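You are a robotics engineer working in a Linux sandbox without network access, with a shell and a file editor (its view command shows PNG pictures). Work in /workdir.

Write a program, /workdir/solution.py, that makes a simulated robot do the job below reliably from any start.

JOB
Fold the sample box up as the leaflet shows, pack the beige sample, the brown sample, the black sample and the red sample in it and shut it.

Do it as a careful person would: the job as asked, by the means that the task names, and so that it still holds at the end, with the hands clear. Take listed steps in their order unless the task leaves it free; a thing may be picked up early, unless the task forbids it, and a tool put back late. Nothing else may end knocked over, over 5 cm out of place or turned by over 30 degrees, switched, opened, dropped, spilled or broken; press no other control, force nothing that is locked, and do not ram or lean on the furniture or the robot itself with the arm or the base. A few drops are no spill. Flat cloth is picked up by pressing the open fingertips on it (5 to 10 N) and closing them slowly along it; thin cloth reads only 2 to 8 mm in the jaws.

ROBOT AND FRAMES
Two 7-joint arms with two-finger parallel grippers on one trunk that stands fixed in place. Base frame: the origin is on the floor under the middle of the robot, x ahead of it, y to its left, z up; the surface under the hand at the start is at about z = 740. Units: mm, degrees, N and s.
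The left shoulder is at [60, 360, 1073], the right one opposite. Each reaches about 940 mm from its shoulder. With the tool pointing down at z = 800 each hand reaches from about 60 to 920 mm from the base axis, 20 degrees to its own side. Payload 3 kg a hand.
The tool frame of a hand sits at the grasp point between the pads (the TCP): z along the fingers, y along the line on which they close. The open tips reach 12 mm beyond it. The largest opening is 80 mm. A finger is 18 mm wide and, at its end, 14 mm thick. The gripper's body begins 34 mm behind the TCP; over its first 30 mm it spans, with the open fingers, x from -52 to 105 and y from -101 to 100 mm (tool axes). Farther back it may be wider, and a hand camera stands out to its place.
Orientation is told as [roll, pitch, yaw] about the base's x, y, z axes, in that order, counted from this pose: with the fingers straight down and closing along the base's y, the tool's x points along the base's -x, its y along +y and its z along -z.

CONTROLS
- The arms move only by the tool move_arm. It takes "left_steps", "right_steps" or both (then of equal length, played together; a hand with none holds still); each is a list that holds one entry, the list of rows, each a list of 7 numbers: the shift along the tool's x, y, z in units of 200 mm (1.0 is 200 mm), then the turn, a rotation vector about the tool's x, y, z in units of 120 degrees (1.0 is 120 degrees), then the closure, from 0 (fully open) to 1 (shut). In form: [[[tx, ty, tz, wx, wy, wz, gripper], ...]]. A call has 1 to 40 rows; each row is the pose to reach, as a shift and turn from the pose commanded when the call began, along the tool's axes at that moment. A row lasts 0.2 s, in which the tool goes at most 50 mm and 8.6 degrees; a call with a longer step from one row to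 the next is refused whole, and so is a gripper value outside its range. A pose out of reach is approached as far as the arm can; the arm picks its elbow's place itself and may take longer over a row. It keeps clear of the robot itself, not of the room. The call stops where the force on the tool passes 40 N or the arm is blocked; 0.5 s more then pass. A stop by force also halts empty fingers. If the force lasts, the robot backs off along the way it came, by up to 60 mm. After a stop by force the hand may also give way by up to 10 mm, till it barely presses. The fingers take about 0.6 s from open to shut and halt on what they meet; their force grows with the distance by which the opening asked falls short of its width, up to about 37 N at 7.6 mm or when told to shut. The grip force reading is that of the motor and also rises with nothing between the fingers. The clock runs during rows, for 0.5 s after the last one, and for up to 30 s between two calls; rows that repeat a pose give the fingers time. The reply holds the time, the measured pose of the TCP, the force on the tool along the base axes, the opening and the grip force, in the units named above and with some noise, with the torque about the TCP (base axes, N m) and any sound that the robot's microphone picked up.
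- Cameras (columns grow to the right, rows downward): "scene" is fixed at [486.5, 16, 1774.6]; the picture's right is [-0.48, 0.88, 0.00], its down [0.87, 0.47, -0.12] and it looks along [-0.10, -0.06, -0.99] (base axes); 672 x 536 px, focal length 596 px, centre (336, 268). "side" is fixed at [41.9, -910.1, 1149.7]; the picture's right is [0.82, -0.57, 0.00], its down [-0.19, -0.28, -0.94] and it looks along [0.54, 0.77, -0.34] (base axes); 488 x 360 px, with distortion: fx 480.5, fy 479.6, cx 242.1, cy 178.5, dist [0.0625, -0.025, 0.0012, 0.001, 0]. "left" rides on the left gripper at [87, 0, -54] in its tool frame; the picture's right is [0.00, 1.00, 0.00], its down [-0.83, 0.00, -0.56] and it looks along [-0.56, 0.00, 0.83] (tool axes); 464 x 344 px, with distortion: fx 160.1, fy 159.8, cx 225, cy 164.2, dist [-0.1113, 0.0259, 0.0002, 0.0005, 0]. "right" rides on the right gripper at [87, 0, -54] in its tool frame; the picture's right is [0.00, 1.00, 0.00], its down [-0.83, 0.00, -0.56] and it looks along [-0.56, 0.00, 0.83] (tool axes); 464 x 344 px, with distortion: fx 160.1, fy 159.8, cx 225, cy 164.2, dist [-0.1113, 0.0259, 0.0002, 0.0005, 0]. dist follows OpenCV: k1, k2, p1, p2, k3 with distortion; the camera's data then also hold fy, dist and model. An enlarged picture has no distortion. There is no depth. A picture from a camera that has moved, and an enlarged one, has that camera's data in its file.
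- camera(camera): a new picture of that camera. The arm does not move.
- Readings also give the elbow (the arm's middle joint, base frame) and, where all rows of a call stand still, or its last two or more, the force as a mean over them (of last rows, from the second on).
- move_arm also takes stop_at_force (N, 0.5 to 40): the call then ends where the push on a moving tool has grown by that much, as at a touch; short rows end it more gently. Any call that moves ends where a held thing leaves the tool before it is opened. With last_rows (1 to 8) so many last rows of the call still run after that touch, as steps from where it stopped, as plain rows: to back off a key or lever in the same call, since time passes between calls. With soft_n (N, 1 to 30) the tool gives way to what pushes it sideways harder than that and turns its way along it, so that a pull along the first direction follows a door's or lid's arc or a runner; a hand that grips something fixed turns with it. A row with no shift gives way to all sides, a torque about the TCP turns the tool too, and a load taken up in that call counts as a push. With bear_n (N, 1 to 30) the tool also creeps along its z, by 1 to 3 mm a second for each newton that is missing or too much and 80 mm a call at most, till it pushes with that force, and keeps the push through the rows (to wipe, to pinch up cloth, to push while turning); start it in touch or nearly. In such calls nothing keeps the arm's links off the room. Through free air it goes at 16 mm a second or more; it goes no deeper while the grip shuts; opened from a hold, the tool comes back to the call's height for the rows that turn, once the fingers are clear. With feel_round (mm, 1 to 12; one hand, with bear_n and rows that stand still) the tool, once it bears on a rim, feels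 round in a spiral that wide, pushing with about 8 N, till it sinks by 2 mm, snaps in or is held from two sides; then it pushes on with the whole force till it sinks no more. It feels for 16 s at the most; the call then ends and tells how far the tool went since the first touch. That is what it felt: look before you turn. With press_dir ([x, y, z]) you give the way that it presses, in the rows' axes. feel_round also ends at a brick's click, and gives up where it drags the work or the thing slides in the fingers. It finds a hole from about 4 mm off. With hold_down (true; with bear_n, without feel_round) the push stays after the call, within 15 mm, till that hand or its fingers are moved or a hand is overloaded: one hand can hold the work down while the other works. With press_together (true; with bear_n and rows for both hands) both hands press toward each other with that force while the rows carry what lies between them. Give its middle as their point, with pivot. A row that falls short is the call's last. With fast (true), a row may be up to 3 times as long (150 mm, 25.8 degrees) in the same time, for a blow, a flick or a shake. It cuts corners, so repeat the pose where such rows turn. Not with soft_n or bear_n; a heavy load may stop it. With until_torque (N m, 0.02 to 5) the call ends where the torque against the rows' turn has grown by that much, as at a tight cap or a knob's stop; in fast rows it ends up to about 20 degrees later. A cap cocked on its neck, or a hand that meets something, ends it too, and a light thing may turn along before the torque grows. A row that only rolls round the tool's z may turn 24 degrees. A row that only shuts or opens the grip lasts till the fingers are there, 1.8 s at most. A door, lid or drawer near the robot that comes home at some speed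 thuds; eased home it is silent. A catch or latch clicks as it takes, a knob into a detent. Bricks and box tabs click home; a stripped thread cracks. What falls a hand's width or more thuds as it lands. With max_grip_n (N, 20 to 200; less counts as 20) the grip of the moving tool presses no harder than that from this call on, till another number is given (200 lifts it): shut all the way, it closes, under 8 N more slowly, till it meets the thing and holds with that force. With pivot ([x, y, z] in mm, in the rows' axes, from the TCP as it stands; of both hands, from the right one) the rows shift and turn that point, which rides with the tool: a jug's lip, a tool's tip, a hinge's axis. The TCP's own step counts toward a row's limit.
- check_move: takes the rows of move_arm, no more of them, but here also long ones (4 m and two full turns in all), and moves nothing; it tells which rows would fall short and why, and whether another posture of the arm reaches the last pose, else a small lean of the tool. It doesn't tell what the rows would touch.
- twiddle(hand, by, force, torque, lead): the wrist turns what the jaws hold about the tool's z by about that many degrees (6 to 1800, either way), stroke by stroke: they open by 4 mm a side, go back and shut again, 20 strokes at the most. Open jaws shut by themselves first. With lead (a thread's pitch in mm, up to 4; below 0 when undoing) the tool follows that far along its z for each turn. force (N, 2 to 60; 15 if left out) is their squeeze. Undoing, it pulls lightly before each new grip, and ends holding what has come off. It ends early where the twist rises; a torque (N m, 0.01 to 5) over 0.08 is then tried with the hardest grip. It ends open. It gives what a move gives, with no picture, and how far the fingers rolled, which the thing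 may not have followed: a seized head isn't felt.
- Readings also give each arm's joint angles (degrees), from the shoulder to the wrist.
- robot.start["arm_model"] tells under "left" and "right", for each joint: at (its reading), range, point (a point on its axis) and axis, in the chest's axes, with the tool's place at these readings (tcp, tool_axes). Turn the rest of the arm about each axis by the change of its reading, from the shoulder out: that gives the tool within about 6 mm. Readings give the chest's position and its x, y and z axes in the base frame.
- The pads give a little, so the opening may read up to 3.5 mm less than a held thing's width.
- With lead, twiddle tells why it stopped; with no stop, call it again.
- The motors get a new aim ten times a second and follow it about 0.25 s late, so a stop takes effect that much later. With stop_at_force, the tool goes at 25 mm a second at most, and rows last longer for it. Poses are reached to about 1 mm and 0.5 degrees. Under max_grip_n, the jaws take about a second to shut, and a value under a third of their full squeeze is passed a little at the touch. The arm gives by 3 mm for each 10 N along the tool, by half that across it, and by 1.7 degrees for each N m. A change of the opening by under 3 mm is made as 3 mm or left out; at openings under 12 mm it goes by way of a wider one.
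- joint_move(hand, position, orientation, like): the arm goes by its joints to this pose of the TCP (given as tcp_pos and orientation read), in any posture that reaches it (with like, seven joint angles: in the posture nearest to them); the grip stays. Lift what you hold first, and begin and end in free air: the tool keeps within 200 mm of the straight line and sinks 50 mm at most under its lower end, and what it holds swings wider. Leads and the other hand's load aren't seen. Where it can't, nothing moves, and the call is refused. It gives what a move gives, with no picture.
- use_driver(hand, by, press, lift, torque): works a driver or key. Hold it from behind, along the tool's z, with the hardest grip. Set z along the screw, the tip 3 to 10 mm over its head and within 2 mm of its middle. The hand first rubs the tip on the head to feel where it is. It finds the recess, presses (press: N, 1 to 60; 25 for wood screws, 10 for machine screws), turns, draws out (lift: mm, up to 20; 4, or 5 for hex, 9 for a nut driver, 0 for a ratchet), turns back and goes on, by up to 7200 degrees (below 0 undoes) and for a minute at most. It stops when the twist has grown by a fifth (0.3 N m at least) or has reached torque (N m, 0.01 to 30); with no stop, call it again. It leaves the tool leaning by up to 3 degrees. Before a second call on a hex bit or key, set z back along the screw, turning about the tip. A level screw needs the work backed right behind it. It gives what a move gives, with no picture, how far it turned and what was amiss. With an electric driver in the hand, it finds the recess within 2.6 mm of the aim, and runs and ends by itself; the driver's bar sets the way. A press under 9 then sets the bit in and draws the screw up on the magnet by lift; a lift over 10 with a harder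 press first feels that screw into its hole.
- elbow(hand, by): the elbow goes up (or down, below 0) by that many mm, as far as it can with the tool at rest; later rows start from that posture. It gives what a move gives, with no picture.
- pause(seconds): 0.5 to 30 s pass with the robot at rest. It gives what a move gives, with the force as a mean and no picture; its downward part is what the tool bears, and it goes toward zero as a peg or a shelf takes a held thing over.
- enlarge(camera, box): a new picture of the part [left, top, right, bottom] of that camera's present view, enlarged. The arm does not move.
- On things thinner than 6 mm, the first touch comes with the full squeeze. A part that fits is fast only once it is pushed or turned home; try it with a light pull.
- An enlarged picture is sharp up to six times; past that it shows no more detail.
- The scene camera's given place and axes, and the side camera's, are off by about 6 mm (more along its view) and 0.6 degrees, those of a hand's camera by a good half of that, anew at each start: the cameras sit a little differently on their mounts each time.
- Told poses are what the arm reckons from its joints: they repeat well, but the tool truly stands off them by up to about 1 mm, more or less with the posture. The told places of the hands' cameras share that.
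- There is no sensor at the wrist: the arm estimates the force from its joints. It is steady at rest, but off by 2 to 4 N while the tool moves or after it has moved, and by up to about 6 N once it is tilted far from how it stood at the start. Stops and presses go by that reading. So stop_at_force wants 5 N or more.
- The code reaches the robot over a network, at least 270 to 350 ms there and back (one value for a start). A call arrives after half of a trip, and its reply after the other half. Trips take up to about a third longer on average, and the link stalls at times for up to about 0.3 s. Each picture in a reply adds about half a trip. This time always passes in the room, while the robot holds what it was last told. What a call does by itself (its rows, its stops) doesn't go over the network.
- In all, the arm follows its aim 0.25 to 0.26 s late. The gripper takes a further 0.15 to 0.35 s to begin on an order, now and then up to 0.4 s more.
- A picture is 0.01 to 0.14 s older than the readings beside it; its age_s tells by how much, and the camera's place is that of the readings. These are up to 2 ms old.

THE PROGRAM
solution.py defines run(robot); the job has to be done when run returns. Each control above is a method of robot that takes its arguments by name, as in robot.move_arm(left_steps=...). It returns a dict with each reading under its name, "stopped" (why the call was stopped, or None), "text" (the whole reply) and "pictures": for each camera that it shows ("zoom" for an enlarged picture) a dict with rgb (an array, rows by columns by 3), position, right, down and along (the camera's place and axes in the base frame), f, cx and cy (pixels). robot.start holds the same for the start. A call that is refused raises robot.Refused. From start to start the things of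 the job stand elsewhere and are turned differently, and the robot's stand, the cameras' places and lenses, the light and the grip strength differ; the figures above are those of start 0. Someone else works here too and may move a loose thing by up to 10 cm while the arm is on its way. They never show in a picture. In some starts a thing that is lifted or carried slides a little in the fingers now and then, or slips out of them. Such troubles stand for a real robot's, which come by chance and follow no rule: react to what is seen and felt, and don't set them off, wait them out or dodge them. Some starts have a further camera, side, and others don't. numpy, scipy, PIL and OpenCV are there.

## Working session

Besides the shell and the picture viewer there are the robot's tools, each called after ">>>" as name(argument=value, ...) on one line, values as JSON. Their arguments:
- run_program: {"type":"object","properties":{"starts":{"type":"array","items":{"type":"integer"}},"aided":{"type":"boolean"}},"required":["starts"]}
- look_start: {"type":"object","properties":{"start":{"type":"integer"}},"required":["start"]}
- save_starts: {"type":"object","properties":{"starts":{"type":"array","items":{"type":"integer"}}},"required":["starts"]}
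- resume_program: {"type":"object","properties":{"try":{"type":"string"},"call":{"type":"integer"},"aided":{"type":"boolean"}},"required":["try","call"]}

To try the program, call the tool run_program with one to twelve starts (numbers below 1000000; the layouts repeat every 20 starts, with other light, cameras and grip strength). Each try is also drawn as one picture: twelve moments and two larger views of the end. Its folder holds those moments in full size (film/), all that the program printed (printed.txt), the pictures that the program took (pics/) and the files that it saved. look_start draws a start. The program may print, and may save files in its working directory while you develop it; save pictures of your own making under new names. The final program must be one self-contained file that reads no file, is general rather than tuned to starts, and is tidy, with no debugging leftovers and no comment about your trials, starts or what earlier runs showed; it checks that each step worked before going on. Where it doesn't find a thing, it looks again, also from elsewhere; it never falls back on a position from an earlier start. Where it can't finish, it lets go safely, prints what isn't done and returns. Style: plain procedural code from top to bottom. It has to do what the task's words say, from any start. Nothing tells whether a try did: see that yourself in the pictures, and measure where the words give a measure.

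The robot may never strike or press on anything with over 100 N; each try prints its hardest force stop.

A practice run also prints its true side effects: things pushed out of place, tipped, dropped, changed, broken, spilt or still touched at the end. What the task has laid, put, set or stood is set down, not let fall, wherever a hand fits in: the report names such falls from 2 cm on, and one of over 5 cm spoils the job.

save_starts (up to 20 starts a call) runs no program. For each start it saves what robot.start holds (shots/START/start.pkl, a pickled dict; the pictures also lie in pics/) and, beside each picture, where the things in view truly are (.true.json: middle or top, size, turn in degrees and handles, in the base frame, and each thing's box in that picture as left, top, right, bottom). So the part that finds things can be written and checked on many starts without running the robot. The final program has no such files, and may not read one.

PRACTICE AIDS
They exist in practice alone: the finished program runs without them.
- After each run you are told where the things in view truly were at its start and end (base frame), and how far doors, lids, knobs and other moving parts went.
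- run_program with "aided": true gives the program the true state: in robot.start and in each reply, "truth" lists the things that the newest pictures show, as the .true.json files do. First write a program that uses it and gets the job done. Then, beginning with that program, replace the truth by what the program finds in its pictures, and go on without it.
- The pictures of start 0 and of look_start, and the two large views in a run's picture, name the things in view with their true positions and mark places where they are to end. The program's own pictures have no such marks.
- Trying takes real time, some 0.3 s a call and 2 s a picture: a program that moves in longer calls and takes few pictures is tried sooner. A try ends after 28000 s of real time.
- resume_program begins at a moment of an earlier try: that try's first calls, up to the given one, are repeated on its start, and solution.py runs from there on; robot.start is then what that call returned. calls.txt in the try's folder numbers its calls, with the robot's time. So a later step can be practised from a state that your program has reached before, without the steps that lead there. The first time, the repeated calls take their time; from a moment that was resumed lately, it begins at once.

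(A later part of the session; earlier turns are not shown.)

>>> run_program(starts=[21,23,24,25,27,29,30,31,32,34,36,37], aided=true)

```text
start 21: the program ran to its end; ended at 929 s after 444 calls; force stops 4, the hardest at 40 N; side effects: none; picture: runs/059_start21/film.png
truly, at the start (base frame, mm): sample box middle [358.0, -285.0, 741.0], turned -177.0 degrees; sample middle [443.0, -17.0, 749.0], turned -157.0 degrees; sample box inside top [358.0, -287.0, 743.0], turned -177.0 degrees; sample middle [361.0, 87.0, 749.0], turned -63.0 degrees; sample middle [345.0, 219.0, 749.0], turned 116.0 degrees; sample middle [609.0, 140.0, 749.0], turned 36.0 degrees; sample box left back ear middle [473.0, -384.0, 741.0], turned to 0.0 degrees (shut 90.0, open 0.0); sample box left side middle [468.0, -280.0, 741.0], turned to 0.0 degrees (shut 90.0, open 0.0); sample box back wall middle [363.0, -390.0, 741.0], turned to -0.0 degrees (shut 90.0, open 0.0); sample box left lid wing middle [468.0, -488.0, 741.0], turned to 0.0 degrees (shut 90.0, open 0.0); sample box left front ear middle [463.0, -172.0, 741.0], turned to -0.0 degrees (shut 90.0, open 0.0); sample box lid middle [368.0, -490.0, 741.0], turned to 0.0 degrees (shut 90.0, open 0.0); sample box front wall middle [353.0, -180.0, 741.0], turned to -0.0 degrees (shut 90.0, open 0.0); sample box wall top middle [352.0, -153.0, 741.0], turned to -0.0 degrees (shut 90.0, open 0.0); sample box right back ear middle [253.0, -395.0, 741.0], turned to 0.0 degrees (shut 90.0, open 0.0); leaflet middle [734.0, -181.0, 873.0], turned -90.0 degrees
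truly, at the end (base frame, mm): sample box middle [399.0, -8.0, 741.0], turned -179.0 degrees; sample middle [350.0, -1.0, 752.0], turned -89.0 degrees; sample box inside top [399.0, -10.0, 743.0], turned -179.0 degrees; sample middle [401.0, 0.0, 752.0], turned -89.0 degrees; sample middle [454.0, 0.0, 752.0], turned 91.0 degrees; sample middle [402.0, -59.0, 752.0], turned 3.0 degrees; sample box wall top middle [398.0, 70.0, 789.0], turned to 86.6 degrees (shut 90.0, open 0.0); sample box left front ear middle [456.0, 71.0, 765.0], turned to 89.6 degrees (shut 90.0, open 0.0); sample box front wall middle [398.0, 74.0, 765.0], turned to 89.4 degrees (shut 90.0, open 0.0); sample box inner wall middle [398.0, 67.0, 766.0], turned to 92.5 degrees (shut 90.0, open 0.0); sample box lid flap middle [398.0, 62.0, 768.0], turned to 86.4 degrees (shut 90.0, open 0.0); sample box right front ear middle [341.0, 69.0, 765.0], turned to 89.6 degrees (shut 90.0, open 0.0); sample box left side middle [486.0, -7.0, 765.0], turned to 89.5 degrees (shut 90.0, open 0.0); sample box lid middle [400.0, -15.0, 788.0], turned to 93.2 degrees (shut 90.0, open 0.0); sample box left lid wing middle [481.0, -11.0, 770.0], turned to 90.5 degrees (shut 90.0, open 0.0); sample box right lid wing middle [318.0, -14.0, 770.0], turned to 91.3 degrees (shut 90.0, open 0.0)
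truly, parts that move: sample box left back ear turns from 90 (shut) to 0 (open) degrees: 0 at the start, -42.1 to 155.2 on the way, 89.4 at the end; sample box left side turns from 90 (shut) to 0 (open) degrees: 0 at the start, 0 to 150.1 on the way, 89.5 at the end; sample box back wall turns from 90 (shut) to 0 (open) degrees: -0 at the start, -0.2 to 90.6 on the way, 87.3 at the end; sample box left lid wing turns from 90 (shut) to 0 (open) degrees: 0 at the start, 0 to 153.8 on the way, 90.5 at the end; sample box left front ear turns from 90 (shut) to 0 (open) degrees: -0 at the start, -42.1 to 157.4 on the way, 89.6 at the end; sample box lid turns from 90 (shut) to 0 (open) degrees: 0 at the start, -0.8 to 93.6 on the way, 93.2 at the end; sample box front wall turns from 90 (shut) to 0 (open) degrees: -0 at the start, -0 to 90.6 on the way, 89.4 at the end; sample box wall top turns from 90 (shut) to 0 (open) degrees: -0 at the start, -0.5 to 98.1 on the way, 86.6 at the end
pack the brown sample: the sample slipped out of the fingers
pack the black sample: the sample slipped out of the fingers
The box is folded, packed and shut.

start 23: the program ran to its end; ended at 788 s after 373 calls; force stops 0; side effects: none; picture: runs/059_start23/film.png
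truly, at the start (base frame, mm): sample box middle [562.0, -94.0, 741.0], turned -155.0 degrees; sample middle [462.0, 309.0, 749.0], turned 89.0 degrees; sample box inside top [563.0, -96.0, 743.0], turned -155.0 degrees; sample middle [385.0, 152.0, 749.0], turned 142.0 degrees; sample middle [603.0, 280.0, 749.0], turned -78.0 degrees; sample middle [502.0, 170.0, 749.0], turned -165.0 degrees; sample box back wall middle [607.0, -189.0, 741.0], turned to -0.0 degrees (shut 90.0, open 0.0); sample box lid middle [650.0, -280.0, 741.0], turned to 0.0 degrees (shut 90.0, open 0.0); sample box right back ear middle [508.0, -236.0, 741.0], turned to 0.0 degrees (shut 90.0, open 0.0); sample box left back ear middle [707.0, -142.0, 741.0], turned to 0.0 degrees (shut 90.0, open 0.0); sample box right lid wing middle [561.0, -325.0, 741.0], turned to 0.0 degrees (shut 90.0, open 0.0); sample box right side middle [463.0, -141.0, 741.0], turned to 0.0 degrees (shut 90.0, open 0.0); sample box left lid wing middle [742.0, -240.0, 741.0], turned to 0.0 degrees (shut 90.0, open 0.0); sample box left side middle [662.0, -47.0, 741.0], turned to 0.0 degrees (shut 90.0, open 0.0); leaflet middle [858.0, -122.0, 873.0], turned -77.0 degrees; sample box lid flap middle [691.0, -366.0, 741.0], turned to 0.0 degrees (shut 90.0, open 0.0)
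truly, at the end (base frame, mm): sample box middle [490.0, -9.0, 741.0], turned 179.0 degrees; sample middle [437.0, 1.0, 752.0], turned 90.0 degrees; sample box inside top [490.0, -10.0, 743.0], turned 179.0 degrees; sample middle [492.0, 0.0, 752.0], turned -91.0 degrees; sample middle [544.0, 0.0, 752.0], turned -92.0 degrees; sample middle [491.0, -59.0, 752.0], turned 179.0 degrees; sample box wall top middle [491.0, 70.0, 789.0], turned to 85.0 degrees (shut 90.0, open 0.0); sample box front wall middle [491.0, 73.0, 765.0], turned to 89.4 degrees (shut 90.0, open 0.0); sample box lid flap middle [491.0, 62.0, 773.0], turned to 87.9 degrees (shut 90.0, open 0.0); sample box inner wall middle [491.0, 66.0, 766.0], turned to 94.1 degrees (shut 90.0, open 0.0); sample box right front ear middle [434.0, 71.0, 765.0], turned to 89.6 degrees (shut 90.0, open 0.0); sample box left front ear middle [549.0, 69.0, 765.0], turned to 89.6 degrees (shut 90.0, open 0.0); sample box lid middle [490.0, -16.0, 790.0], turned to 91.5 degrees (shut 90.0, open 0.0); sample box right lid wing middle [408.0, -11.0, 772.0], turned to 91.1 degrees (shut 90.0, open 0.0); sample box right side middle [403.0, -7.0, 765.0], turned to 89.5 degrees (shut 90.0, open 0.0); sample box left lid wing middle [572.0, -13.0, 772.0], turned to 90.0 degrees (shut 90.0, open 0.0)
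truly, parts that move: sample box back wall turns from 90 (shut) to 0 (open) degrees: -0 at the start, -0.2 to 90.6 on the way, 87.2 at the end; sample box lid turns from 90 (shut) to 0 (open) degrees: 0 at the start, -0.8 to 92.3 on the way, 91.5 at the end; sample box right back ear turns from 90 (shut) to 0 (open) degrees: 0 at the start, -51.9 to 154.5 on the way, 89.4 at the end; sample box left back ear turns from 90 (shut) to 0 (open) degrees: 0 at the start, -33.5 to 156.1 on the way, 89.4 at the end; sample box right lid wing turns from 90 (shut) to 0 (open) degrees: 0 at the start, 0 to 154.7 on the way, 91.1 at the end; sample box right side turns from 90 (shut) to 0 (open) degrees: 0 at the start, 0 to 152.7 on the way, 89.5 at the end; sample box left lid wing turns from 90 (shut) to 0 (open) degrees: 0 at the start, 0 to 152.7 on the way, 90 at the end; sample box left side turns from 90 (shut) to 0 (open) degrees: 0 at the start, 0 to 148 on the way, 89.4 at the end
The box is folded, packed and shut.

start 24: the program ran to its end; ended at 854 s after 412 calls; force stops 2, the hardest at 40 N; side effects: none; picture: runs/059_start24/film.png
truly, at the start (base frame, mm): sample box middle [608.0, -133.0, 741.0], turned -169.0 degrees; sample middle [411.0, 203.0, 749.0], turned -64.0 degrees; sample box inside top [608.0, -135.0, 743.0], turned -169.0 degrees; sample middle [406.0, -32.0, 749.0], turned 37.0 degrees; sample middle [524.0, 258.0, 749.0], turned 22.0 degrees; sample middle [546.0, 141.0, 749.0], turned 45.0 degrees; sample box right side middle [500.0, -154.0, 741.0], turned to 0.0 degrees (shut 90.0, open 0.0); sample box right back ear middle [519.0, -257.0, 741.0], turned to 0.0 degrees (shut 90.0, open 0.0); sample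 box back wall middle [628.0, -237.0, 741.0], turned to -0.0 degrees (shut 90.0, open 0.0); sample box right front ear middle [480.0, -48.0, 741.0], turned to -0.0 degrees (shut 90.0, open 0.0); sample box front wall middle [588.0, -30.0, 741.0], turned to -0.0 degrees (shut 90.0, open 0.0); sample box wall top middle [583.0, -3.0, 741.0], turned to -0.0 degrees (shut 90.0, open 0.0); sample box left side middle [716.0, -113.0, 741.0], turned to 0.0 degrees (shut 90.0, open 0.0); sample box inner wall middle [578.0, 23.0, 741.0], turned to 0.0 degrees (shut 90.0, open 0.0); sample box left back ear middle [735.0, -216.0, 741.0], turned to 0.0 degrees (shut 90.0, open 0.0); sample box right lid wing middle [548.0, -357.0, 741.0], turned to 0.0 degrees (shut 90.0, open 0.0)
truly, at the end (base frame, mm): sample box middle [512.0, -8.0, 741.0], turned 180.0 degrees; sample middle [459.0, 2.0, 752.0], turned -89.0 degrees; sample box inside top [512.0, -10.0, 743.0], turned 180.0 degrees; sample middle [511.0, 1.0, 752.0], turned 88.0 degrees; sample middle [567.0, 0.0, 752.0], turned 90.0 degrees; sample middle [512.0, -58.0, 752.0], turned -1.0 degrees; sample box wall top middle [512.0, 71.0, 789.0], turned to 83.1 degrees (shut 90.0, open 0.0); sample box front wall middle [512.0, 74.0, 765.0], turned to 89.4 degrees (shut 90.0, open 0.0); sample box inner wall middle [512.0, 67.0, 766.0], turned to 96.0 degrees (shut 90.0, open 0.0); sample box lid flap middle [512.0, 62.0, 770.0], turned to 87.2 degrees (shut 90.0, open 0.0); sample box right front ear middle [455.0, 71.0, 765.0], turned to 89.6 degrees (shut 90.0, open 0.0); sample box left front ear middle [570.0, 70.0, 765.0], turned to 89.6 degrees (shut 90.0, open 0.0); sample box lid middle [512.0, -15.0, 789.0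], turned to 92.3 degrees (shut 90.0, open 0.0); sample box right lid wing middle [430.0, -11.0, 771.0], turned to 91.7 degrees (shut 90.0, open 0.0); sample box left lid wing middle [594.0, -12.0, 771.0], turned to 89.2 degrees (shut 90.0, open 0.0); sample box right side middle [425.0, -8.0, 765.0], turned to 89.6 degrees (shut 90.0, open 0.0)
truly, parts that move: sample box right side turns from 90 (shut) to 0 (open) degrees: 0 at the start, 0 to 152.5 on the way, 89.6 at the end; sample box right back ear turns from 90 (shut) to 0 (open) degrees: 0 at the start, -51.3 to 158.6 on the way, 89.4 at the end; sample box back wall turns from 90 (shut) to 0 (open) degrees: -0 at the start, -0.2 to 90.6 on the way, 87.3 at the end; sample box right front ear turns from 90 (shut) to 0 (open) degrees: -0 at the start, -51.3 to 156.1 on the way, 89.6 at the end; sample box front wall turns from 90 (shut) to 0 (open) degrees: -0 at the start, -0 to 91.7 on the way, 89.4 at the end; sample box wall top turns from 90 (shut) to 0 (open) degrees: -0 at the start, -0.3 to 97.8 on the way, 83.1 at the end; sample box left side turns from 90 (shut) to 0 (open) degrees: 0 at the start, 0 to 147.4 on the way, 89.6 at the end; sample box inner wall turns from 90 (shut) to 0 (open) degrees: 0 at the start, 0 to 110.6 on the way, 96 at the end
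The box is folded, packed and shut.

start 25: the program ran to its end; ended at 875 s after 407 calls; force stops 3, the hardest at 43 N; side effects: none; picture: runs/059_start25/film.png
truly, at the start (base frame, mm): sample box middle [388.0, -197.0, 741.0], turned 174.0 degrees; sample middle [542.0, 206.0, 749.0], turned 38.0 degrees; sample box inside top [388.0, -199.0, 743.0], turned 174.0 degrees; sample middle [336.0, 262.0, 749.0], turned 175.0 degrees; sample middle [448.0, 137.0, 749.0], turned 74.0 degrees; sample middle [356.0, 118.0, 749.0], turned -160.0 degrees; leaflet middle [706.0, -83.0, 873.0], turned -83.0 degrees; sample box left side middle [498.0, -209.0, 741.0], turned to 0.0 degrees (shut 90.0, open 0.0); sample box left front ear middle [509.0, -102.0, 741.0], turned to -0.0 degrees (shut 90.0, open 0.0); sample box left back ear middle [486.0, -313.0, 741.0], turned to 0.0 degrees (shut 90.0, open 0.0); sample box front wall middle [400.0, -92.0, 741.0], turned to -0.0 degrees (shut 90.0, open 0.0); sample box wall top middle [403.0, -66.0, 741.0], turned to -0.0 degrees (shut 90.0, open 0.0); sample box inner wall middle [406.0, -39.0, 741.0], turned to 0.0 degrees (shut 90.0, open 0.0); sample box back wall middle [377.0, -302.0, 741.0], turned to -0.0 degrees (shut 90.0, open 0.0); sample box left lid wing middle [465.0, -415.0, 741.0], turned to 0.0 degrees (shut 90.0, open 0.0); sample box right side middle [279.0, -185.0, 741.0], turned to 0.0 degrees (shut 90.0, open 0.0)
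truly, at the end (base frame, mm): sample box middle [370.0, 4.0, 741.0], turned 180.0 degrees; sample middle [317.0, 11.0, 752.0], turned 91.0 degrees; sample box inside top [370.0, 2.0, 743.0], turned 180.0 degrees; sample middle [369.0, 12.0, 752.0], turned -91.0 degrees; sample middle [424.0, 11.0, 752.0], turned 90.0 degrees; sample middle [370.0, -48.0, 752.0], turned -180.0 degrees; sample box wall top middle [370.0, 82.0, 789.0], turned to 80.2 degrees (shut 90.0, open 0.0); sample box left front ear middle [427.0, 82.0, 765.0], turned to 89.6 degrees (shut 90.0, open 0.0); sample box front wall middle [370.0, 86.0, 765.0], turned to 89.5 degrees (shut 90.0, open 0.0); sample box inner wall middle [370.0, 78.0, 767.0], turned to 98.8 degrees (shut 90.0, open 0.0); sample box lid flap middle [370.0, 74.0, 765.0], turned to 85.4 degrees (shut 90.0, open 0.0); sample box right front ear middle [312.0, 82.0, 765.0], turned to 89.6 degrees (shut 90.0, open 0.0); sample box left side middle [456.0, 4.0, 765.0], turned to 89.7 degrees (shut 90.0, open 0.0); sample box left lid wing middle [451.0, -1.0, 768.0], turned to 91.0 degrees (shut 90.0, open 0.0); sample box lid middle [370.0, -3.0, 786.0], turned to 94.3 degrees (shut 90.0, open 0.0); sample box right lid wing middle [288.0, -1.0, 768.0], turned to 91.4 degrees (shut 90.0, open 0.0)
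truly, parts that move: sample box left side turns from 90 (shut) to 0 (open) degrees: 0 at the start, 0 to 152.3 on the way, 89.7 at the end; sample box left front ear turns from 90 (shut) to 0 (open) degrees: -0 at the start, -50.5 to 155.9 on the way, 89.6 at the end; sample box left back ear turns from 90 (shut) to 0 (open) degrees: 0 at the start, -50.5 to 158 on the way, 89.4 at the end; sample box front wall turns from 90 (shut) to 0 (open) degrees: -0 at the start, -0 to 90.7 on the way, 89.5 at the end; sample box wall top turns from 90 (shut) to 0 (open) degrees: -0 at the start, -0.4 to 97.3 on the way, 80.2 at the end; sample box inner wall turns from 90 (shut) to 0 (open) degrees: 0 at the start, 0 to 109.7 on the way, 98.8 at the end; sample box back wall turns from 90 (shut) to 0 (open) degrees: -0 at the start, -0.2 to 90.6 on the way, 87.4 at the end; sample box left lid wing turns from 90 (shut) to 0 (open) degrees: 0 at the start, 0 to 154.5 on the way, 91 at the end
The box is folded, packed and shut.

start 27: the program ran to its end; ended at 848 s after 391 calls; force stops 2, the hardest at 40 N; side effects: none; picture: runs/059_start27/film.png
truly, at the start (base frame, mm): sample box middle [410.0, -145.0, 741.0], turned 168.0 degrees; sample middle [483.0, 100.0, 749.0], turned -15.0 degrees; sample box inside top [410.0, -147.0, 743.0], turned 168.0 degrees; sample middle [392.0, 235.0, 749.0], turned -33.0 degrees; sample middle [588.0, 62.0, 749.0], turned -95.0 degrees; sample middle [612.0, 272.0, 749.0], turned -58.0 degrees; leaflet middle [780.0, -41.0, 873.0], turned -92.0 degrees; sample box left side middle [518.0, -168.0, 741.0], turned to 0.0 degrees (shut 90.0, open 0.0); sample box left back ear middle [495.0,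 -271.0, 741.0], turned to 0.0 degrees (shut 90.0, open 0.0); sample box left front ear middle [541.0, -63.0, 741.0], turned to -0.0 degrees (shut 90.0, open 0.0); sample box left lid wing middle [463.0, -370.0, 741.0], turned to 0.0 degrees (shut 90.0, open 0.0); sample box back wall middle [388.0, -248.0, 741.0], turned to -0.0 degrees (shut 90.0, open 0.0); sample box front wall middle [433.0, -42.0, 741.0], turned to -0.0 degrees (shut 90.0, open 0.0); sample box wall top middle [439.0, -16.0, 741.0], turned to -0.0 degrees (shut 90.0, open 0.0); sample box inner wall middle [444.0, 10.0, 741.0], turned to 0.0 degrees (shut 90.0, open 0.0); sample box lid middle [366.0, -345.0, 741.0], turned to 0.0 degrees (shut 90.0, open 0.0)
truly, at the end (base frame, mm): sample box middle [439.0, -11.0, 741.0], turned 177.0 degrees; sample middle [385.0, 0.0, 752.0], turned 87.0 degrees; sample box inside top [439.0, -13.0, 743.0], turned 177.0 degrees; sample middle [439.0, -4.0, 752.0], turned 87.0 degrees; sample middle [492.0, -5.0, 752.0], turned -92.0 degrees; sample middle [436.0, -65.0, 752.0], turned 174.0 degrees; sample box wall top middle [442.0, 67.0, 789.0], turned to 88.4 degrees (shut 90.0, open 0.0); sample box front wall middle [443.0, 71.0, 765.0], turned to 89.4 degrees (shut 90.0, open 0.0); sample box lid flap middle [442.0, 59.0, 771.0], turned to 87.3 degrees (shut 90.0, open 0.0); sample box left front ear middle [500.0, 65.0, 765.0], turned to 89.6 degrees (shut 90.0, open 0.0); sample box inner wall middle [442.0, 63.0, 766.0], turned to 90.7 degrees (shut 90.0, open 0.0); sample box right front ear middle [385.0, 70.0, 765.0], turned to 89.6 degrees (shut 90.0, open 0.0); sample box lid middle [439.0, -18.0, 789.0], turned to 92.2 degrees (shut 90.0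, open 0.0); sample box left lid wing middle [520.0, -19.0, 771.0], turned to 90.9 degrees (shut 90.0, open 0.0); sample box left side middle [526.0, -15.0, 765.0], turned to 89.5 degrees (shut 90.0, open 0.0); sample box right lid wing middle [357.0, -11.0, 771.0], turned to 89.8 degrees (shut 90.0, open 0.0)
truly, parts that move: sample box left side turns from 90 (shut) to 0 (open) degrees: 0 at the start, 0 to 150.8 on the way, 89.5 at the end; sample box left back ear turns from 90 (shut) to 0 (open) degrees: 0 at the start, -44.6 to 153.8 on the way, 89.4 at the end; sample box left front ear turns from 90 (shut) to 0 (open) degrees: -0 at the start, -44.7 to 155.7 on the way, 89.6 at the end; sample box left lid wing turns from 90 (shut) to 0 (open) degrees: 0 at the start, 0 to 154.3 on the way, 90.9 at the end; sample box back wall turns from 90 (shut) to 0 (open) degrees: -0 at the start, -0.2 to 90.6 on the way, 87.2 at the end; sample box front wall turns from 90 (shut) to 0 (open) degrees: -0 at the start, -0 to 90.7 on the way, 89.4 at the end; sample box wall top turns from 90 (shut) to 0 (open) degrees: -0 at the start, -0.5 to 98.3 on the way, 88.4 at the end; sample box inner wall turns from 90 (shut) to 0 (open) degrees: 0 at the start, 0 to 108.9 on the way, 90.7 at the end
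The box is folded, packed and shut.

start 29: the program ran to its end; ended at 860 s after 413 calls; force stops 4, the hardest at 40 N; side effects: none; picture: runs/059_start29/film.png
truly, at the start (base frame, mm): sample box middle [447.0, -174.0, 741.0], turned 151.0 degrees; sample middle [339.0, 335.0, 749.0], turned 143.0 degrees; sample box inside top [446.0, -176.0, 743.0], turned 151.0 degrees; sample middle [493.0, 144.0, 749.0], turned 112.0 degrees; sample middle [498.0, 252.0, 749.0], turned -22.0 degrees; sample middle [353.0, 159.0, 749.0], turned 95.0 degrees; sample box left side middle [543.0, -228.0, 741.0], turned to 0.0 degrees (shut 90.0, open 0.0); sample box left front ear middle [595.0, -133.0, 741.0], turned to -0.0 degrees (shut 90.0, open 0.0); sample box left back ear middle [493.0, -319.0, 741.0], turned to 0.0 degrees (shut 90.0, open 0.0); leaflet middle [791.0, -28.0, 873.0], turned -100.0 degrees; sample box front wall middle [498.0, -82.0, 741.0], turned to -0.0 degrees (shut 90.0, open 0.0); sample box wall top middle [511.0, -59.0, 741.0], turned to -0.0 degrees (shut 90.0, open 0.0); sample box inner wall middle [523.0, -35.0, 741.0], turned to 0.0 degrees (shut 90.0, open 0.0); sample box back wall middle [396.0, -267.0, 741.0], turned to -0.0 degrees (shut 90.0, open 0.0); sample box left lid wing middle [434.0, -405.0, 741.0], turned to 0.0 degrees (shut 90.0, open 0.0); sample box right side middle [350.0, -121.0, 741.0], turned to 0.0 degrees (shut 90.0, open 0.0)
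truly, at the end (base frame, mm): sample box middle [442.0, -9.0, 741.0], turned 176.0 degrees; sample middle [390.0, 3.0, 752.0], turned -94.0 degrees; sample box inside top [442.0, -10.0, 743.0], turned 176.0 degrees; sample middle [443.0, 0.0, 752.0], turned 88.0 degrees; sample middle [496.0, -4.0, 752.0], turned 84.0 degrees; sample middle [438.0, -61.0, 752.0], turned -4.0 degrees; sample box wall top middle [448.0, 70.0, 789.0], turned to 84.6 degrees (shut 90.0, open 0.0); sample box front wall middle [448.0, 73.0, 765.0], turned to 89.4 degrees (shut 90.0, open 0.0); sample box inner wall middle [448.0, 66.0, 766.0], turned to 94.5 degrees (shut 90.0, open 0.0); sample box left front ear middle [505.0, 65.0, 765.0], turned to 89.6 degrees (shut 90.0, open 0.0); sample box right front ear middle [391.0, 74.0, 765.0], turned to 89.6 degrees (shut 90.0, open 0.0); sample box lid flap middle [447.0, 61.0, 763.0], turned to 84.7 degrees (shut 90.0, open 0.0); sample box lid middle [442.0, -16.0, 785.0], turned to 95.0 degrees (shut 90.0, open 0.0); sample box left side middle [529.0, -15.0, 765.0], turned to 89.7 degrees (shut 90.0, open 0.0); sample box left lid wing middle [524.0, -19.0, 767.0], turned to 90.0 degrees (shut 90.0, open 0.0); sample box right side middle [356.0, -3.0, 765.0], turned to 89.7 degrees (shut 90.0, open 0.0)
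truly, parts that move: sample box left side turns from 90 (shut) to 0 (open) degrees: 0 at the start, 0 to 151.6 on the way, 89.7 at the end; sample box left front ear turns from 90 (shut) to 0 (open) degrees: -0 at the start, -47.6 to 155 on the way, 89.6 at the end; sample box left back ear turns from 90 (shut) to 0 (open) degrees: 0 at the start, -47.5 to 157.1 on the way, 89.4 at the end; sample box front wall turns from 90 (shut) to 0 (open) degrees: -0 at the start, -0 to 91.7 on the way, 89.4 at the end; sample box wall top turns from 90 (shut) to 0 (open) degrees: -0 at the start, -0.4 to 97.8 on the way, 84.6 at the end; sample box inner wall turns from 90 (shut) to 0 (open) degrees: 0 at the start, 0 to 108.8 on the way, 94.5 at the end; sample box back wall turns from 90 (shut) to 0 (open) degrees: -0 at the start, -0.2 to 90.6 on the way, 87.5 at the end; sample box left lid wing turns from 90 (shut) to 0 (open) degrees: 0 at the start, 0 to 153.4 on the way, 90 at the end
The box is folded, packed and shut.

start 30: the program ran to its end; ended at 851 s after 419 calls; force stops 1, the hardest at 40 N; side effects: none; picture: runs/059_start30/film.png
truly, at the start (base frame, mm): sample box middle [433.0, -218.0, 741.0], turned 162.0 degrees; sample middle [584.0, 112.0, 749.0], turned -11.0 degrees; sample box inside top [432.0, -220.0, 743.0], turned 162.0 degrees; sample middle [447.0, 320.0, 749.0], turned -104.0 degrees; sample middle [462.0, 149.0, 749.0], turned -7.0 degrees; sample middle [339.0, 40.0, 749.0], turned -68.0 degrees; sample box left side middle [538.0, -252.0, 741.0], turned to 0.0 degrees (shut 90.0, open 0.0); sample box left back ear middle [505.0, -351.0, 741.0], turned to 0.0 degrees (shut 90.0, open 0.0);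 sample box left front ear middle [570.0, -149.0, 741.0], turned to -0.0 degrees (shut 90.0, open 0.0); sample box back wall middle [400.0, -318.0, 741.0], turned to -0.0 degrees (shut 90.0, open 0.0); leaflet middle [815.0, -184.0, 873.0], turned -82.0 degrees; sample box left lid wing middle [464.0, -447.0, 741.0], turned to 0.0 degrees (shut 90.0, open 0.0); sample box front wall middle [465.0, -118.0, 741.0], turned to -0.0 degrees (shut 90.0, open 0.0); sample box lid middle [370.0, -414.0, 741.0], turned to 0.0 degrees (shut 90.0, open 0.0); sample box wall top middle [473.0, -92.0, 741.0], turned to -0.0 degrees (shut 90.0, open 0.0); sample box inner wall middle [481.0, -67.0, 741.0], turned to 0.0 degrees (shut 90.0, open 0.0)
truly, at the end (base frame, mm): sample box middle [454.0, -10.0, 741.0], turned 177.0 degrees; sample middle [406.0, 3.0, 752.0], turned 86.0 degrees; sample box inside top [454.0, -12.0, 743.0], turned 177.0 degrees; sample middle [456.0, -1.0, 752.0], turned -92.0 degrees; sample middle [510.0, -3.0, 752.0], turned 86.0 degrees; sample middle [452.0, -61.0, 752.0], turned 178.0 degrees; sample box wall top middle [458.0, 69.0, 789.0], turned to 86.1 degrees (shut 90.0, open 0.0); sample box front wall middle [458.0, 72.0, 765.0], turned to 89.4 degrees (shut 90.0, open 0.0); sample box lid flap middle [458.0, 60.0, 771.0], turned to 87.4 degrees (shut 90.0, open 0.0); sample box inner wall middle [458.0, 65.0, 766.0], turned to 93.0 degrees (shut 90.0, open 0.0); sample box left front ear middle [516.0, 66.0, 765.0], turned to 89.6 degrees (shut 90.0, open 0.0); sample box right front ear middle [401.0, 71.0, 765.0], turned to 89.6 degrees (shut 90.0, open 0.0); sample box lid middle [454.0, -17.0, 789.0], turned to 92.1 degrees (shut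 90.0, open 0.0); sample box left lid wing middle [536.0, -18.0, 771.0], turned to 90.1 degrees (shut 90.0, open 0.0); sample box right lid wing middle [372.0, -10.0, 771.0], turned to 90.9 degrees (shut 90.0, open 0.0); sample box left side middle [541.0, -14.0, 765.0], turned to 89.5 degrees (shut 90.0, open 0.0)
truly, parts that move: sample box left side turns from 90 (shut) to 0 (open) degrees: 0 at the start, 0 to 147.9 on the way, 89.5 at the end; sample box left back ear turns from 90 (shut) to 0 (open) degrees: 0 at the start, -32.7 to 156.5 on the way, 89.4 at the end; sample box left front ear turns from 90 (shut) to 0 (open) degrees: -0 at the start, -32.8 to 156.8 on the way, 89.6 at the end; sample box back wall turns from 90 (shut) to 0 (open) degrees: -0 at the start, -0.2 to 90.6 on the way, 87.2 at the end; sample box left lid wing turns from 90 (shut) to 0 (open) degrees: 0 at the start, 0 to 153.1 on the way, 90.1 at the end; sample box front wall turns from 90 (shut) to 0 (open) degrees: -0 at the start, -0 to 90.7 on the way, 89.4 at the end; sample box lid turns from 90 (shut) to 0 (open) degrees: 0 at the start, -0.6 to 92.9 on the way, 92.1 at the end; sample box wall top turns from 90 (shut) to 0 (open) degrees: -0 at the start, -0.4 to 97.9 on the way, 86.1 at the end
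move the red sample aside: the sample slipped out of the fingers
pack the red sample: the sample slipped out of the fingers
The box is folded, packed and shut.

start 31: the program ran to its end; ended at 887 s after 431 calls; force stops 0; side effects: none; picture: runs/059_start31/film.png
truly, at the start (base frame, mm): sample box middle [454.0, -85.0, 741.0], turned -178.0 degrees; sample middle [551.0, 307.0, 749.0], turned 173.0 degrees; sample box inside top [454.0, -87.0, 743.0], turned -178.0 degrees; sample middle [514.0, 168.0, 749.0], turned -95.0 degrees; sample middle [594.0, 212.0, 749.0], turned -107.0 degrees; sample middle [687.0, 142.0, 749.0], turned -83.0 degrees; sample box left side middle [564.0, -82.0, 741.0], turned to 0.0 degrees (shut 90.0, open 0.0); sample box back wall middle [457.0, -190.0, 741.0], turned to -0.0 degrees (shut 90.0, open 0.0); sample box left back ear middle [567.0, -186.0, 741.0], turned to 0.0 degrees (shut 90.0, open 0.0); sample box front wall middle [450.0, 20.0, 741.0], turned to -0.0 degrees (shut 90.0, open 0.0); sample box left front ear middle [560.0, 26.0, 741.0], turned to -0.0 degrees (shut 90.0, open 0.0); sample box right side middle [343.0, -88.0, 741.0], turned to 0.0 degrees (shut 90.0, open 0.0); sample box right back ear middle [347.0, -193.0, 741.0], turned to 0.0 degrees (shut 90.0, open 0.0); sample box lid middle [460.0, -290.0, 741.0], turned to 0.0 degrees (shut 90.0, open 0.0); sample box wall top middle [449.0, 47.0, 741.0], turned to -0.0 degrees (shut 90.0, open 0.0); sample box left lid wing middle [560.0, -290.0, 741.0], turned to 0.0 degrees (shut 90.0, open 0.0)
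truly, at the end (base frame, mm): sample box middle [453.0, -14.0, 741.0], turned 179.0 degrees; sample middle [400.0, -5.0, 752.0], turned -91.0 degrees; sample box inside top [453.0, -15.0, 743.0], turned 179.0 degrees; sample middle [454.0, -6.0, 752.0], turned -91.0 degrees; sample middle [507.0, -7.0, 752.0], turned -91.0 degrees; sample middle [452.0, -66.0, 752.0], turned 179.0 degrees; sample box wall top middle [455.0, 65.0, 789.0], turned to 87.2 degrees (shut 90.0, open 0.0); sample box front wall middle [455.0, 68.0, 765.0], turned to 89.4 degrees (shut 90.0, open 0.0); sample box inner wall middle [455.0, 61.0, 766.0], turned to 91.9 degrees (shut 90.0, open 0.0); sample box lid flap middle [454.0, 57.0, 769.0], turned to 86.8 degrees (shut 90.0, open 0.0); sample box left front ear middle [512.0, 64.0, 765.0], turned to 89.6 degrees (shut 90.0, open 0.0); sample box right front ear middle [397.0, 66.0, 765.0], turned to 89.6 degrees (shut 90.0, open 0.0); sample box lid middle [453.0, -21.0, 788.0], turned to 92.8 degrees (shut 90.0, open 0.0); sample box left lid wing middle [535.0, -19.0, 770.0], turned to 91.2 degrees (shut 90.0, open 0.0); sample box left side middle [540.0, -15.0, 765.0], turned to 89.5 degrees (shut 90.0, open 0.0); sample box right lid wing middle [372.0, -17.0, 770.0], turned to 91.0 degrees (shut 90.0, open 0.0)
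truly, parts that move: sample box left side turns from 90 (shut) to 0 (open) degrees: 0 at the start, 0 to 151.1 on the way, 89.5 at the end; sample box back wall turns from 90 (shut) to 0 (open) degrees: -0 at the start, -0.2 to 90.6 on the way, 87.3 at the end; sample box left back ear turns from 90 (shut) to 0 (open) degrees: 0 at the start, -45.7 to 155.8 on the way, 89.4 at the end; sample box front wall turns from 90 (shut) to 0 (open) degrees: -0 at the start, -0 to 90.8 on the way, 89.4 at the end; sample box left front ear turns from 90 (shut) to 0 (open) degrees: -0 at the start, -45.7 to 157.7 on the way, 89.6 at the end; sample box right side turns from 90 (shut) to 0 (open) degrees: 0 at the start, 0 to 151.2 on the way, 89.6 at the end; sample box right back ear turns from 90 (shut) to 0 (open) degrees: 0 at the start, -46.4 to 157.7 on the way, 89.4 at the end; sample box lid turns from 90 (shut) to 0 (open) degrees: 0 at the start, -0.8 to 92.8 on the way, 92.8 at the end
move the black sample aside: the sample slipped out of the fingers
fold the near wing: the finger did not get under the panel
fold the near wing: the finger missed the panel
The box is folded, packed and shut.

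start 32: the program ran to its end; ended at 924 s after 442 calls; force stops 1, the hardest at 40 N; side effects: none; picture: runs/059_start32/film.png
truly, at the start (base frame, mm): sample box middle [433.0, -136.0, 741.0], turned -141.0 degrees; sample middle [347.0, 308.0, 749.0], turned 61.0 degrees; sample box inside top [434.0, -137.0, 743.0], turned -141.0 degrees; sample middle [435.0, 181.0, 749.0], turned -97.0 degrees; sample middle [547.0, 171.0, 749.0], turned -8.0 degrees; sample middle [347.0, 150.0, 749.0], turned 15.0 degrees; sample box left back ear middle [584.0, -149.0, 741.0], turned to 0.0 degrees (shut 90.0, open 0.0); sample box back wall middle [498.0, -218.0, 741.0], turned to -0.0 degrees (shut 90.0, open 0.0); sample box left lid wing middle [641.0, -237.0, 741.0], turned to 0.0 degrees (shut 90.0, open 0.0); sample box lid middle [560.0, -296.0, 741.0], turned to 0.0 degrees (shut 90.0, open 0.0); sample box left side middle [519.0, -67.0, 741.0], turned to 0.0 degrees (shut 90.0, open 0.0); sample box lid flap middle [620.0, -371.0, 741.0], turned to 0.0 degrees (shut 90.0, open 0.0); sample box right lid wing middle [484.0, -361.0, 741.0], turned to 0.0 degrees (shut 90.0, open 0.0); sample box right back ear middle [412.0, -286.0, 741.0], turned to 0.0 degrees (shut 90.0, open 0.0); sample box right side middle [346.0, -204.0, 741.0], turned to 0.0 degrees (shut 90.0, open 0.0); leaflet middle [855.0, -78.0, 873.0], turned -76.0 degrees
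truly, at the end (base frame, mm): sample box middle [497.0, -15.0, 741.0], turned -179.0 degrees; sample middle [444.0, -8.0, 752.0], turned 91.0 degrees; sample box inside top [498.0, -17.0, 743.0], turned -179.0 degrees; sample middle [496.0, -8.0, 752.0], turned -89.0 degrees; sample middle [551.0, -7.0, 752.0], turned 91.0 degrees; sample middle [497.0, -68.0, 752.0], turned -1.0 degrees; sample box wall top middle [496.0, 63.0, 789.0], turned to 85.8 degrees (shut 90.0, open 0.0); sample box front wall middle [496.0, 67.0, 765.0], turned to 89.4 degrees (shut 90.0, open 0.0); sample box lid flap middle [496.0, 55.0, 771.0], turned to 87.4 degrees (shut 90.0, open 0.0); sample box inner wall middle [496.0, 60.0, 766.0], turned to 93.3 degrees (shut 90.0, open 0.0); sample box left front ear middle [554.0, 64.0, 765.0], turned to 89.6 degrees (shut 90.0, open 0.0); sample box right front ear middle [439.0, 62.0, 765.0], turned to 89.6 degrees (shut 90.0, open 0.0); sample box lid middle [498.0, -22.0, 789.0], turned to 92.1 degrees (shut 90.0, open 0.0); sample box left lid wing middle [580.0, -18.0, 771.0], turned to 89.0 degrees (shut 90.0, open 0.0); sample box right lid wing middle [415.0, -20.0, 771.0], turned to 89.5 degrees (shut 90.0, open 0.0); sample box left side middle [584.0, -14.0, 765.0], turned to 89.5 degrees (shut 90.0, open 0.0)
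truly, parts that move: sample box left back ear turns from 90 (shut) to 0 (open) degrees: 0 at the start, -42.3 to 154 on the way, 89.4 at the end; sample box back wall turns from 90 (shut) to 0 (open) degrees: -0 at the start, -0.2 to 90.6 on the way, 87.2 at the end; sample box left lid wing turns from 90 (shut) to 0 (open) degrees: 0 at the start, 0 to 151.2 on the way, 89 at the end; sample box lid turns from 90 (shut) to 0 (open) degrees: 0 at the start, -0.9 to 92.8 on the way, 92.1 at the end; sample box left side turns from 90 (shut) to 0 (open) degrees: 0 at the start, 0 to 150.2 on the way, 89.5 at the end; sample box lid flap turns from 90 (shut) to 0 (open) degrees: 0 at the start, 0 to 130.6 on the way, 87.4 at the end; sample box right lid wing turns from 90 (shut) to 0 (open) degrees: 0 at the start, 0 to 152.2 on the way, 89.5 at the end; sample box right back ear turns from 90 (shut) to 0 (open) degrees: 0 at the start, -47 to 156.4 on the way, 89.4 at the end
lock the front wall: stopped in row 5 (left hand): the force on the tool passed its limit at 40 N (the readings are from after the stop); the commanded pose is now the measured one
pack the beige sample: the sample slipped out of the fingers
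The box is folded, packed and shut.

start 34: the program ran to its end; ended at 822 s after 381 calls; force stops 1, the hardest at 42 N; side effects: none; picture: runs/059_start34/film.png
truly, at the start (base frame, mm): sample box middle [477.0, -167.0, 741.0], turned -172.0 degrees; sample middle [431.0, 154.0, 749.0], turned 164.0 degrees; sample box inside top [478.0, -169.0, 743.0], turned -172.0 degrees; sample middle [498.0, 349.0, 749.0], turned 42.0 degrees; sample middle [571.0, 117.0, 749.0], turned 178.0 degrees; sample middle [577.0, 233.0, 749.0], turned 134.0 degrees; sample box left back ear middle [600.0, -256.0, 741.0], turned to 0.0 degrees (shut 90.0, open 0.0); sample box left side middle [586.0, -152.0, 741.0], turned to 0.0 degrees (shut 90.0, open 0.0); sample box back wall middle [491.0, -271.0, 741.0], turned to -0.0 degrees (shut 90.0, open 0.0); sample box left lid wing middle [604.0, -360.0, 741.0], turned to 0.0 degrees (shut 90.0, open 0.0); sample box lid middle [505.0, -370.0, 741.0], turned to 0.0 degrees (shut 90.0, open 0.0); sample box inner wall middle [456.0, -10.0, 741.0], turned to 0.0 degrees (shut 90.0, open 0.0); leaflet middle [814.0, -52.0, 873.0], turned -97.0 degrees; sample box left front ear middle [572.0, -46.0, 741.0], turned to -0.0 degrees (shut 90.0, open 0.0); sample box wall top middle [460.0, -36.0, 741.0], turned to -0.0 degrees (shut 90.0, open 0.0); sample box right back ear middle [382.0, -285.0, 741.0], turned to 0.0 degrees (shut 90.0, open 0.0)
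truly, at the end (base frame, mm): sample box middle [463.0, -7.0, 741.0], turned -180.0 degrees; sample middle [409.0, -1.0, 752.0], turned -90.0 degrees; sample box inside top [463.0, -9.0, 743.0], turned -180.0 degrees; sample middle [463.0, 0.0, 752.0], turned 90.0 degrees; sample middle [515.0, -1.0, 752.0], turned -89.0 degrees; sample middle [463.0, -59.0, 752.0], turned 178.0 degrees; sample box wall top middle [462.0, 71.0, 789.0], turned to 82.6 degrees (shut 90.0, open 0.0); sample box front wall middle [462.0, 74.0, 765.0], turned to 89.4 degrees (shut 90.0, open 0.0); sample box inner wall middle [462.0, 67.0, 766.0], turned to 96.5 degrees (shut 90.0, open 0.0); sample box left front ear middle [520.0, 71.0, 765.0], turned to 89.6 degrees (shut 90.0, open 0.0); sample box lid flap middle [462.0, 63.0, 766.0], turned to 85.8 degrees (shut 90.0, open 0.0); sample box right front ear middle [405.0, 70.0, 765.0], turned to 89.6 degrees (shut 90.0, open 0.0); sample box lid middle [463.0, -15.0, 787.0], turned to 93.9 degrees (shut 90.0, open 0.0); sample box left side middle [550.0, -7.0, 765.0], turned to 89.6 degrees (shut 90.0, open 0.0); sample box left lid wing middle [545.0, -11.0, 769.0], turned to 89.5 degrees (shut 90.0, open 0.0); sample box right side middle [376.0, -8.0, 765.0], turned to 89.6 degrees (shut 90.0, open 0.0)
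truly, parts that move: sample box left back ear turns from 90 (shut) to 0 (open) degrees: 0 at the start, -34.5 to 155.7 on the way, 89.4 at the end; sample box left side turns from 90 (shut) to 0 (open) degrees: 0 at the start, 0 to 148.3 on the way, 89.6 at the end; sample box back wall turns from 90 (shut) to 0 (open) degrees: -0 at the start, -0.2 to 90.6 on the way, 87.4 at the end; sample box left lid wing turns from 90 (shut) to 0 (open) degrees: 0 at the start, 0 to 152.2 on the way, 89.5 at the end; sample box lid turns from 90 (shut) to 0 (open) degrees: 0 at the start, -0.7 to 94.3 on the way, 93.9 at the end; sample box inner wall turns from 90 (shut) to 0 (open) degrees: 0 at the start, 0 to 109 on the way, 96.5 at the end; sample box left front ear turns from 90 (shut) to 0 (open) degrees: -0 at the start, -34.6 to 157.4 on the way, 89.6 at the end; sample box wall top turns from 90 (shut) to 0 (open) degrees: -0 at the start, -0.4 to 97 on the way, 82.6 at the end
The box is folded, packed and shut.

start 36: the program ran to its end; ended at 904 s after 435 calls; force stops 8, the hardest at 42 N; side effects: none; picture: runs/059_start36/film.png
truly, at the start (base frame, mm): sample box middle [447.0, -182.0, 741.0], turned 156.0 degrees; sample middle [580.0, 123.0, 749.0], turned -61.0 degrees; sample box inside top [446.0, -184.0, 743.0], turned 156.0 degrees; sample middle [417.0, 93.0, 749.0], turned 166.0 degrees; sample middle [496.0, 151.0, 749.0], turned 87.0 degrees; sample middle [647.0, -9.0, 749.0], turned -55.0 degrees; leaflet middle [829.0, -237.0, 873.0], turned -92.0 degrees; sample box left side middle [548.0, -227.0, 741.0], turned to 0.0 degrees (shut 90.0, open 0.0); sample box left front ear middle [591.0, -129.0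, 741.0], turned to -0.0 degrees (shut 90.0, open 0.0); sample box left back ear middle [505.0, -323.0, 741.0], turned to 0.0 degrees (shut 90.0, open 0.0); sample box front wall middle [490.0, -86.0, 741.0], turned to -0.0 degrees (shut 90.0, open 0.0); sample box wall top middle [501.0, -62.0, 741.0], turned to -0.0 degrees (shut 90.0, open 0.0); sample box back wall middle [404.0, -279.0, 741.0], turned to -0.0 degrees (shut 90.0, open 0.0); sample box inner wall middle [512.0, -38.0, 741.0], turned to 0.0 degrees (shut 90.0, open 0.0); sample box left lid wing middle [454.0, -413.0, 741.0], turned to 0.0 degrees (shut 90.0, open 0.0); sample box right front ear middle [390.0, -40.0, 741.0], turned to -0.0 degrees (shut 90.0, open 0.0)
truly, at the end (base frame, mm): sample box middle [493.0, -15.0, 741.0], turned 177.0 degrees; sample middle [440.0, -1.0, 752.0], turned -94.0 degrees; sample box inside top [493.0, -17.0, 743.0], turned 177.0 degrees; sample middle [496.0, -5.0, 752.0], turned -92.0 degrees; sample middle [548.0, -8.0, 752.0], turned 87.0 degrees; sample middle [490.0, -65.0, 752.0], turned 177.0 degrees; sample box wall top middle [497.0, 63.0, 789.0], turned to 84.3 degrees (shut 90.0, open 0.0); sample box front wall middle [497.0, 66.0, 765.0], turned to 89.4 degrees (shut 90.0, open 0.0); sample box inner wall middle [497.0, 59.0, 766.0], turned to 94.8 degrees (shut 90.0, open 0.0); sample box right front ear middle [440.0, 66.0, 765.0], turned to 89.6 degrees (shut 90.0, open 0.0); sample box lid flap middle [497.0, 55.0, 768.0], turned to 86.4 degrees (shut 90.0, open 0.0); sample box left front ear middle [555.0, 60.0, 765.0], turned to 89.6 degrees (shut 90.0, open 0.0); sample box lid middle [492.0, -23.0, 788.0], turned to 93.2 degrees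 (shut 90.0, open 0.0); sample box right lid wing middle [411.0, -15.0, 770.0], turned to 91.2 degrees (shut 90.0, open 0.0); sample box right side middle [406.0, -10.0, 765.0], turned to 89.8 degrees (shut 90.0, open 0.0); sample box left lid wing middle [574.0, -24.0, 770.0], turned to 90.3 degrees (shut 90.0, open 0.0)
truly, parts that move: sample box left side turns from 90 (shut) to 0 (open) degrees: 0 at the start, 0 to 153.1 on the way, 89.7 at the end; sample box left front ear turns from 90 (shut) to 0 (open) degrees: -0 at the start, -53.2 to 156 on the way, 89.6 at the end; sample box left back ear turns from 90 (shut) to 0 (open) degrees: 0 at the start, -53.1 to 159.4 on the way, 89.4 at the end; sample box front wall turns from 90 (shut) to 0 (open) degrees: -0 at the start, -0 to 90.6 on the way, 89.4 at the end; sample box wall top turns from 90 (shut) to 0 (open) degrees: -0 at the start, -0.6 to 98 on the way, 84.3 at the end; sample box back wall turns from 90 (shut) to 0 (open) degrees: -0 at the start, -0.2 to 90.6 on the way, 87.3 at the end; sample box inner wall turns from 90 (shut) to 0 (open) degrees: 0 at the start, 0 to 111.7 on the way, 94.8 at the end; sample box left lid wing turns from 90 (shut) to 0 (open) degrees: 0 at the start, 0 to 153.3 on the way, 90.3 at the end
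The box is folded, packed and shut.

start 37: the program ran to its end; ended at 838 s after 399 calls; force stops 2, the hardest at 40 N; side effects: none; picture: runs/059_start37/film.png
truly, at the start (base frame, mm): sample box middle [467.0, -172.0, 741.0], turned 159.0 degrees; sample middle [358.0, 53.0, 749.0], turned -139.0 degrees; sample box inside top [467.0, -173.0, 743.0], turned 159.0 degrees; sample middle [511.0, 329.0, 749.0], turned 1.0 degrees; sample middle [441.0, 157.0, 749.0], turned -22.0 degrees; sample middle [583.0, 242.0, 749.0], turned 85.0 degrees; leaflet middle [849.0, -88.0, 873.0], turned -82.0 degrees; sample box left front ear middle [609.0, -112.0, 741.0], turned to -0.0 degrees (shut 90.0, open 0.0); sample box left side middle [570.0, -212.0, 741.0], turned to 0.0 degrees (shut 90.0, open 0.0); sample box front wall middle [506.0, -73.0, 741.0], turned to -0.0 degrees (shut 90.0, open 0.0); sample box wall top middle [516.0, -48.0, 741.0], turned to -0.0 degrees (shut 90.0, open 0.0); sample box inner wall middle [525.0, -24.0, 741.0], turned to 0.0 degrees (shut 90.0, open 0.0); sample box left back ear middle [531.0, -309.0, 741.0], turned to 0.0 degrees (shut 90.0, open 0.0); sample box back wall middle [429.0, -270.0, 741.0], turned to -0.0 degrees (shut 90.0, open 0.0); sample box right front ear middle [404.0, -31.0, 741.0], turned to -0.0 degrees (shut 90.0, open 0.0); sample box right side middle [365.0, -131.0, 741.0], turned to 0.0 degrees (shut 90.0, open 0.0)
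truly, at the end (base frame, mm): sample box middle [506.0, -10.0, 741.0], turned 178.0 degrees; sample middle [505.0, -1.0, 752.0], turned -92.0 degrees; sample box inside top [506.0, -12.0, 743.0], turned 178.0 degrees; sample middle [451.0, 1.0, 752.0], turned 86.0 degrees; sample middle [557.0, -2.0, 752.0], turned 88.0 degrees; sample middle [502.0, -63.0, 752.0], turned -3.0 degrees; sample box wall top middle [509.0, 68.0, 789.0], turned to 84.5 degrees (shut 90.0, open 0.0); sample box front wall middle [509.0, 72.0, 765.0], turned to 89.4 degrees (shut 90.0, open 0.0); sample box lid flap middle [508.0, 60.0, 772.0], turned to 87.8 degrees (shut 90.0, open 0.0); sample box inner wall middle [509.0, 65.0, 766.0], turned to 94.6 degrees (shut 90.0, open 0.0); sample box right front ear middle [451.0, 70.0, 765.0], turned to 89.6 degrees (shut 90.0, open 0.0); sample box left front ear middle [566.0, 66.0, 765.0], turned to 89.6 degrees (shut 90.0, open 0.0); sample box lid middle [506.0, -17.0, 790.0], turned to 91.6 degrees (shut 90.0, open 0.0); sample box right lid wing middle [424.0, -11.0, 772.0], turned to 90.7 degrees (shut 90.0, open 0.0); sample box right side middle [419.0, -7.0, 765.0], turned to 89.5 degrees (shut 90.0, open 0.0); sample box left lid wing middle [587.0, -17.0, 772.0], turned to 90.6 degrees (shut 90.0, open 0.0)
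truly, parts that move: sample box left front ear turns from 90 (shut) to 0 (open) degrees: -0 at the start, -33.2 to 154.7 on the way, 89.6 at the end; sample box left side turns from 90 (shut) to 0 (open) degrees: 0 at the start, 0 to 148 on the way, 89.4 at the end; sample box front wall turns from 90 (shut) to 0 (open) degrees: -0 at the start, -0 to 90.7 on the way, 89.4 at the end; sample box wall top turns from 90 (shut) to 0 (open) degrees: -0 at the start, -0.5 to 98.3 on the way, 84.5 at the end; sample box inner wall turns from 90 (shut) to 0 (open) degrees: 0 at the start, 0 to 108.9 on the way, 94.6 at the end; sample box left back ear turns from 90 (shut) to 0 (open) degrees: 0 at the start, -33.2 to 158.9 on the way, 89.4 at the end; sample box back wall turns from 90 (shut) to 0 (open) degrees: -0 at the start, -0.2 to 90.6 on the way, 87.2 at the end; sample box right front ear turns from 90 (shut) to 0 (open) degrees: -0 at the start, -54.4 to 158.4 on the way, 89.6 at the end
The box is folded, packed and shut.
```

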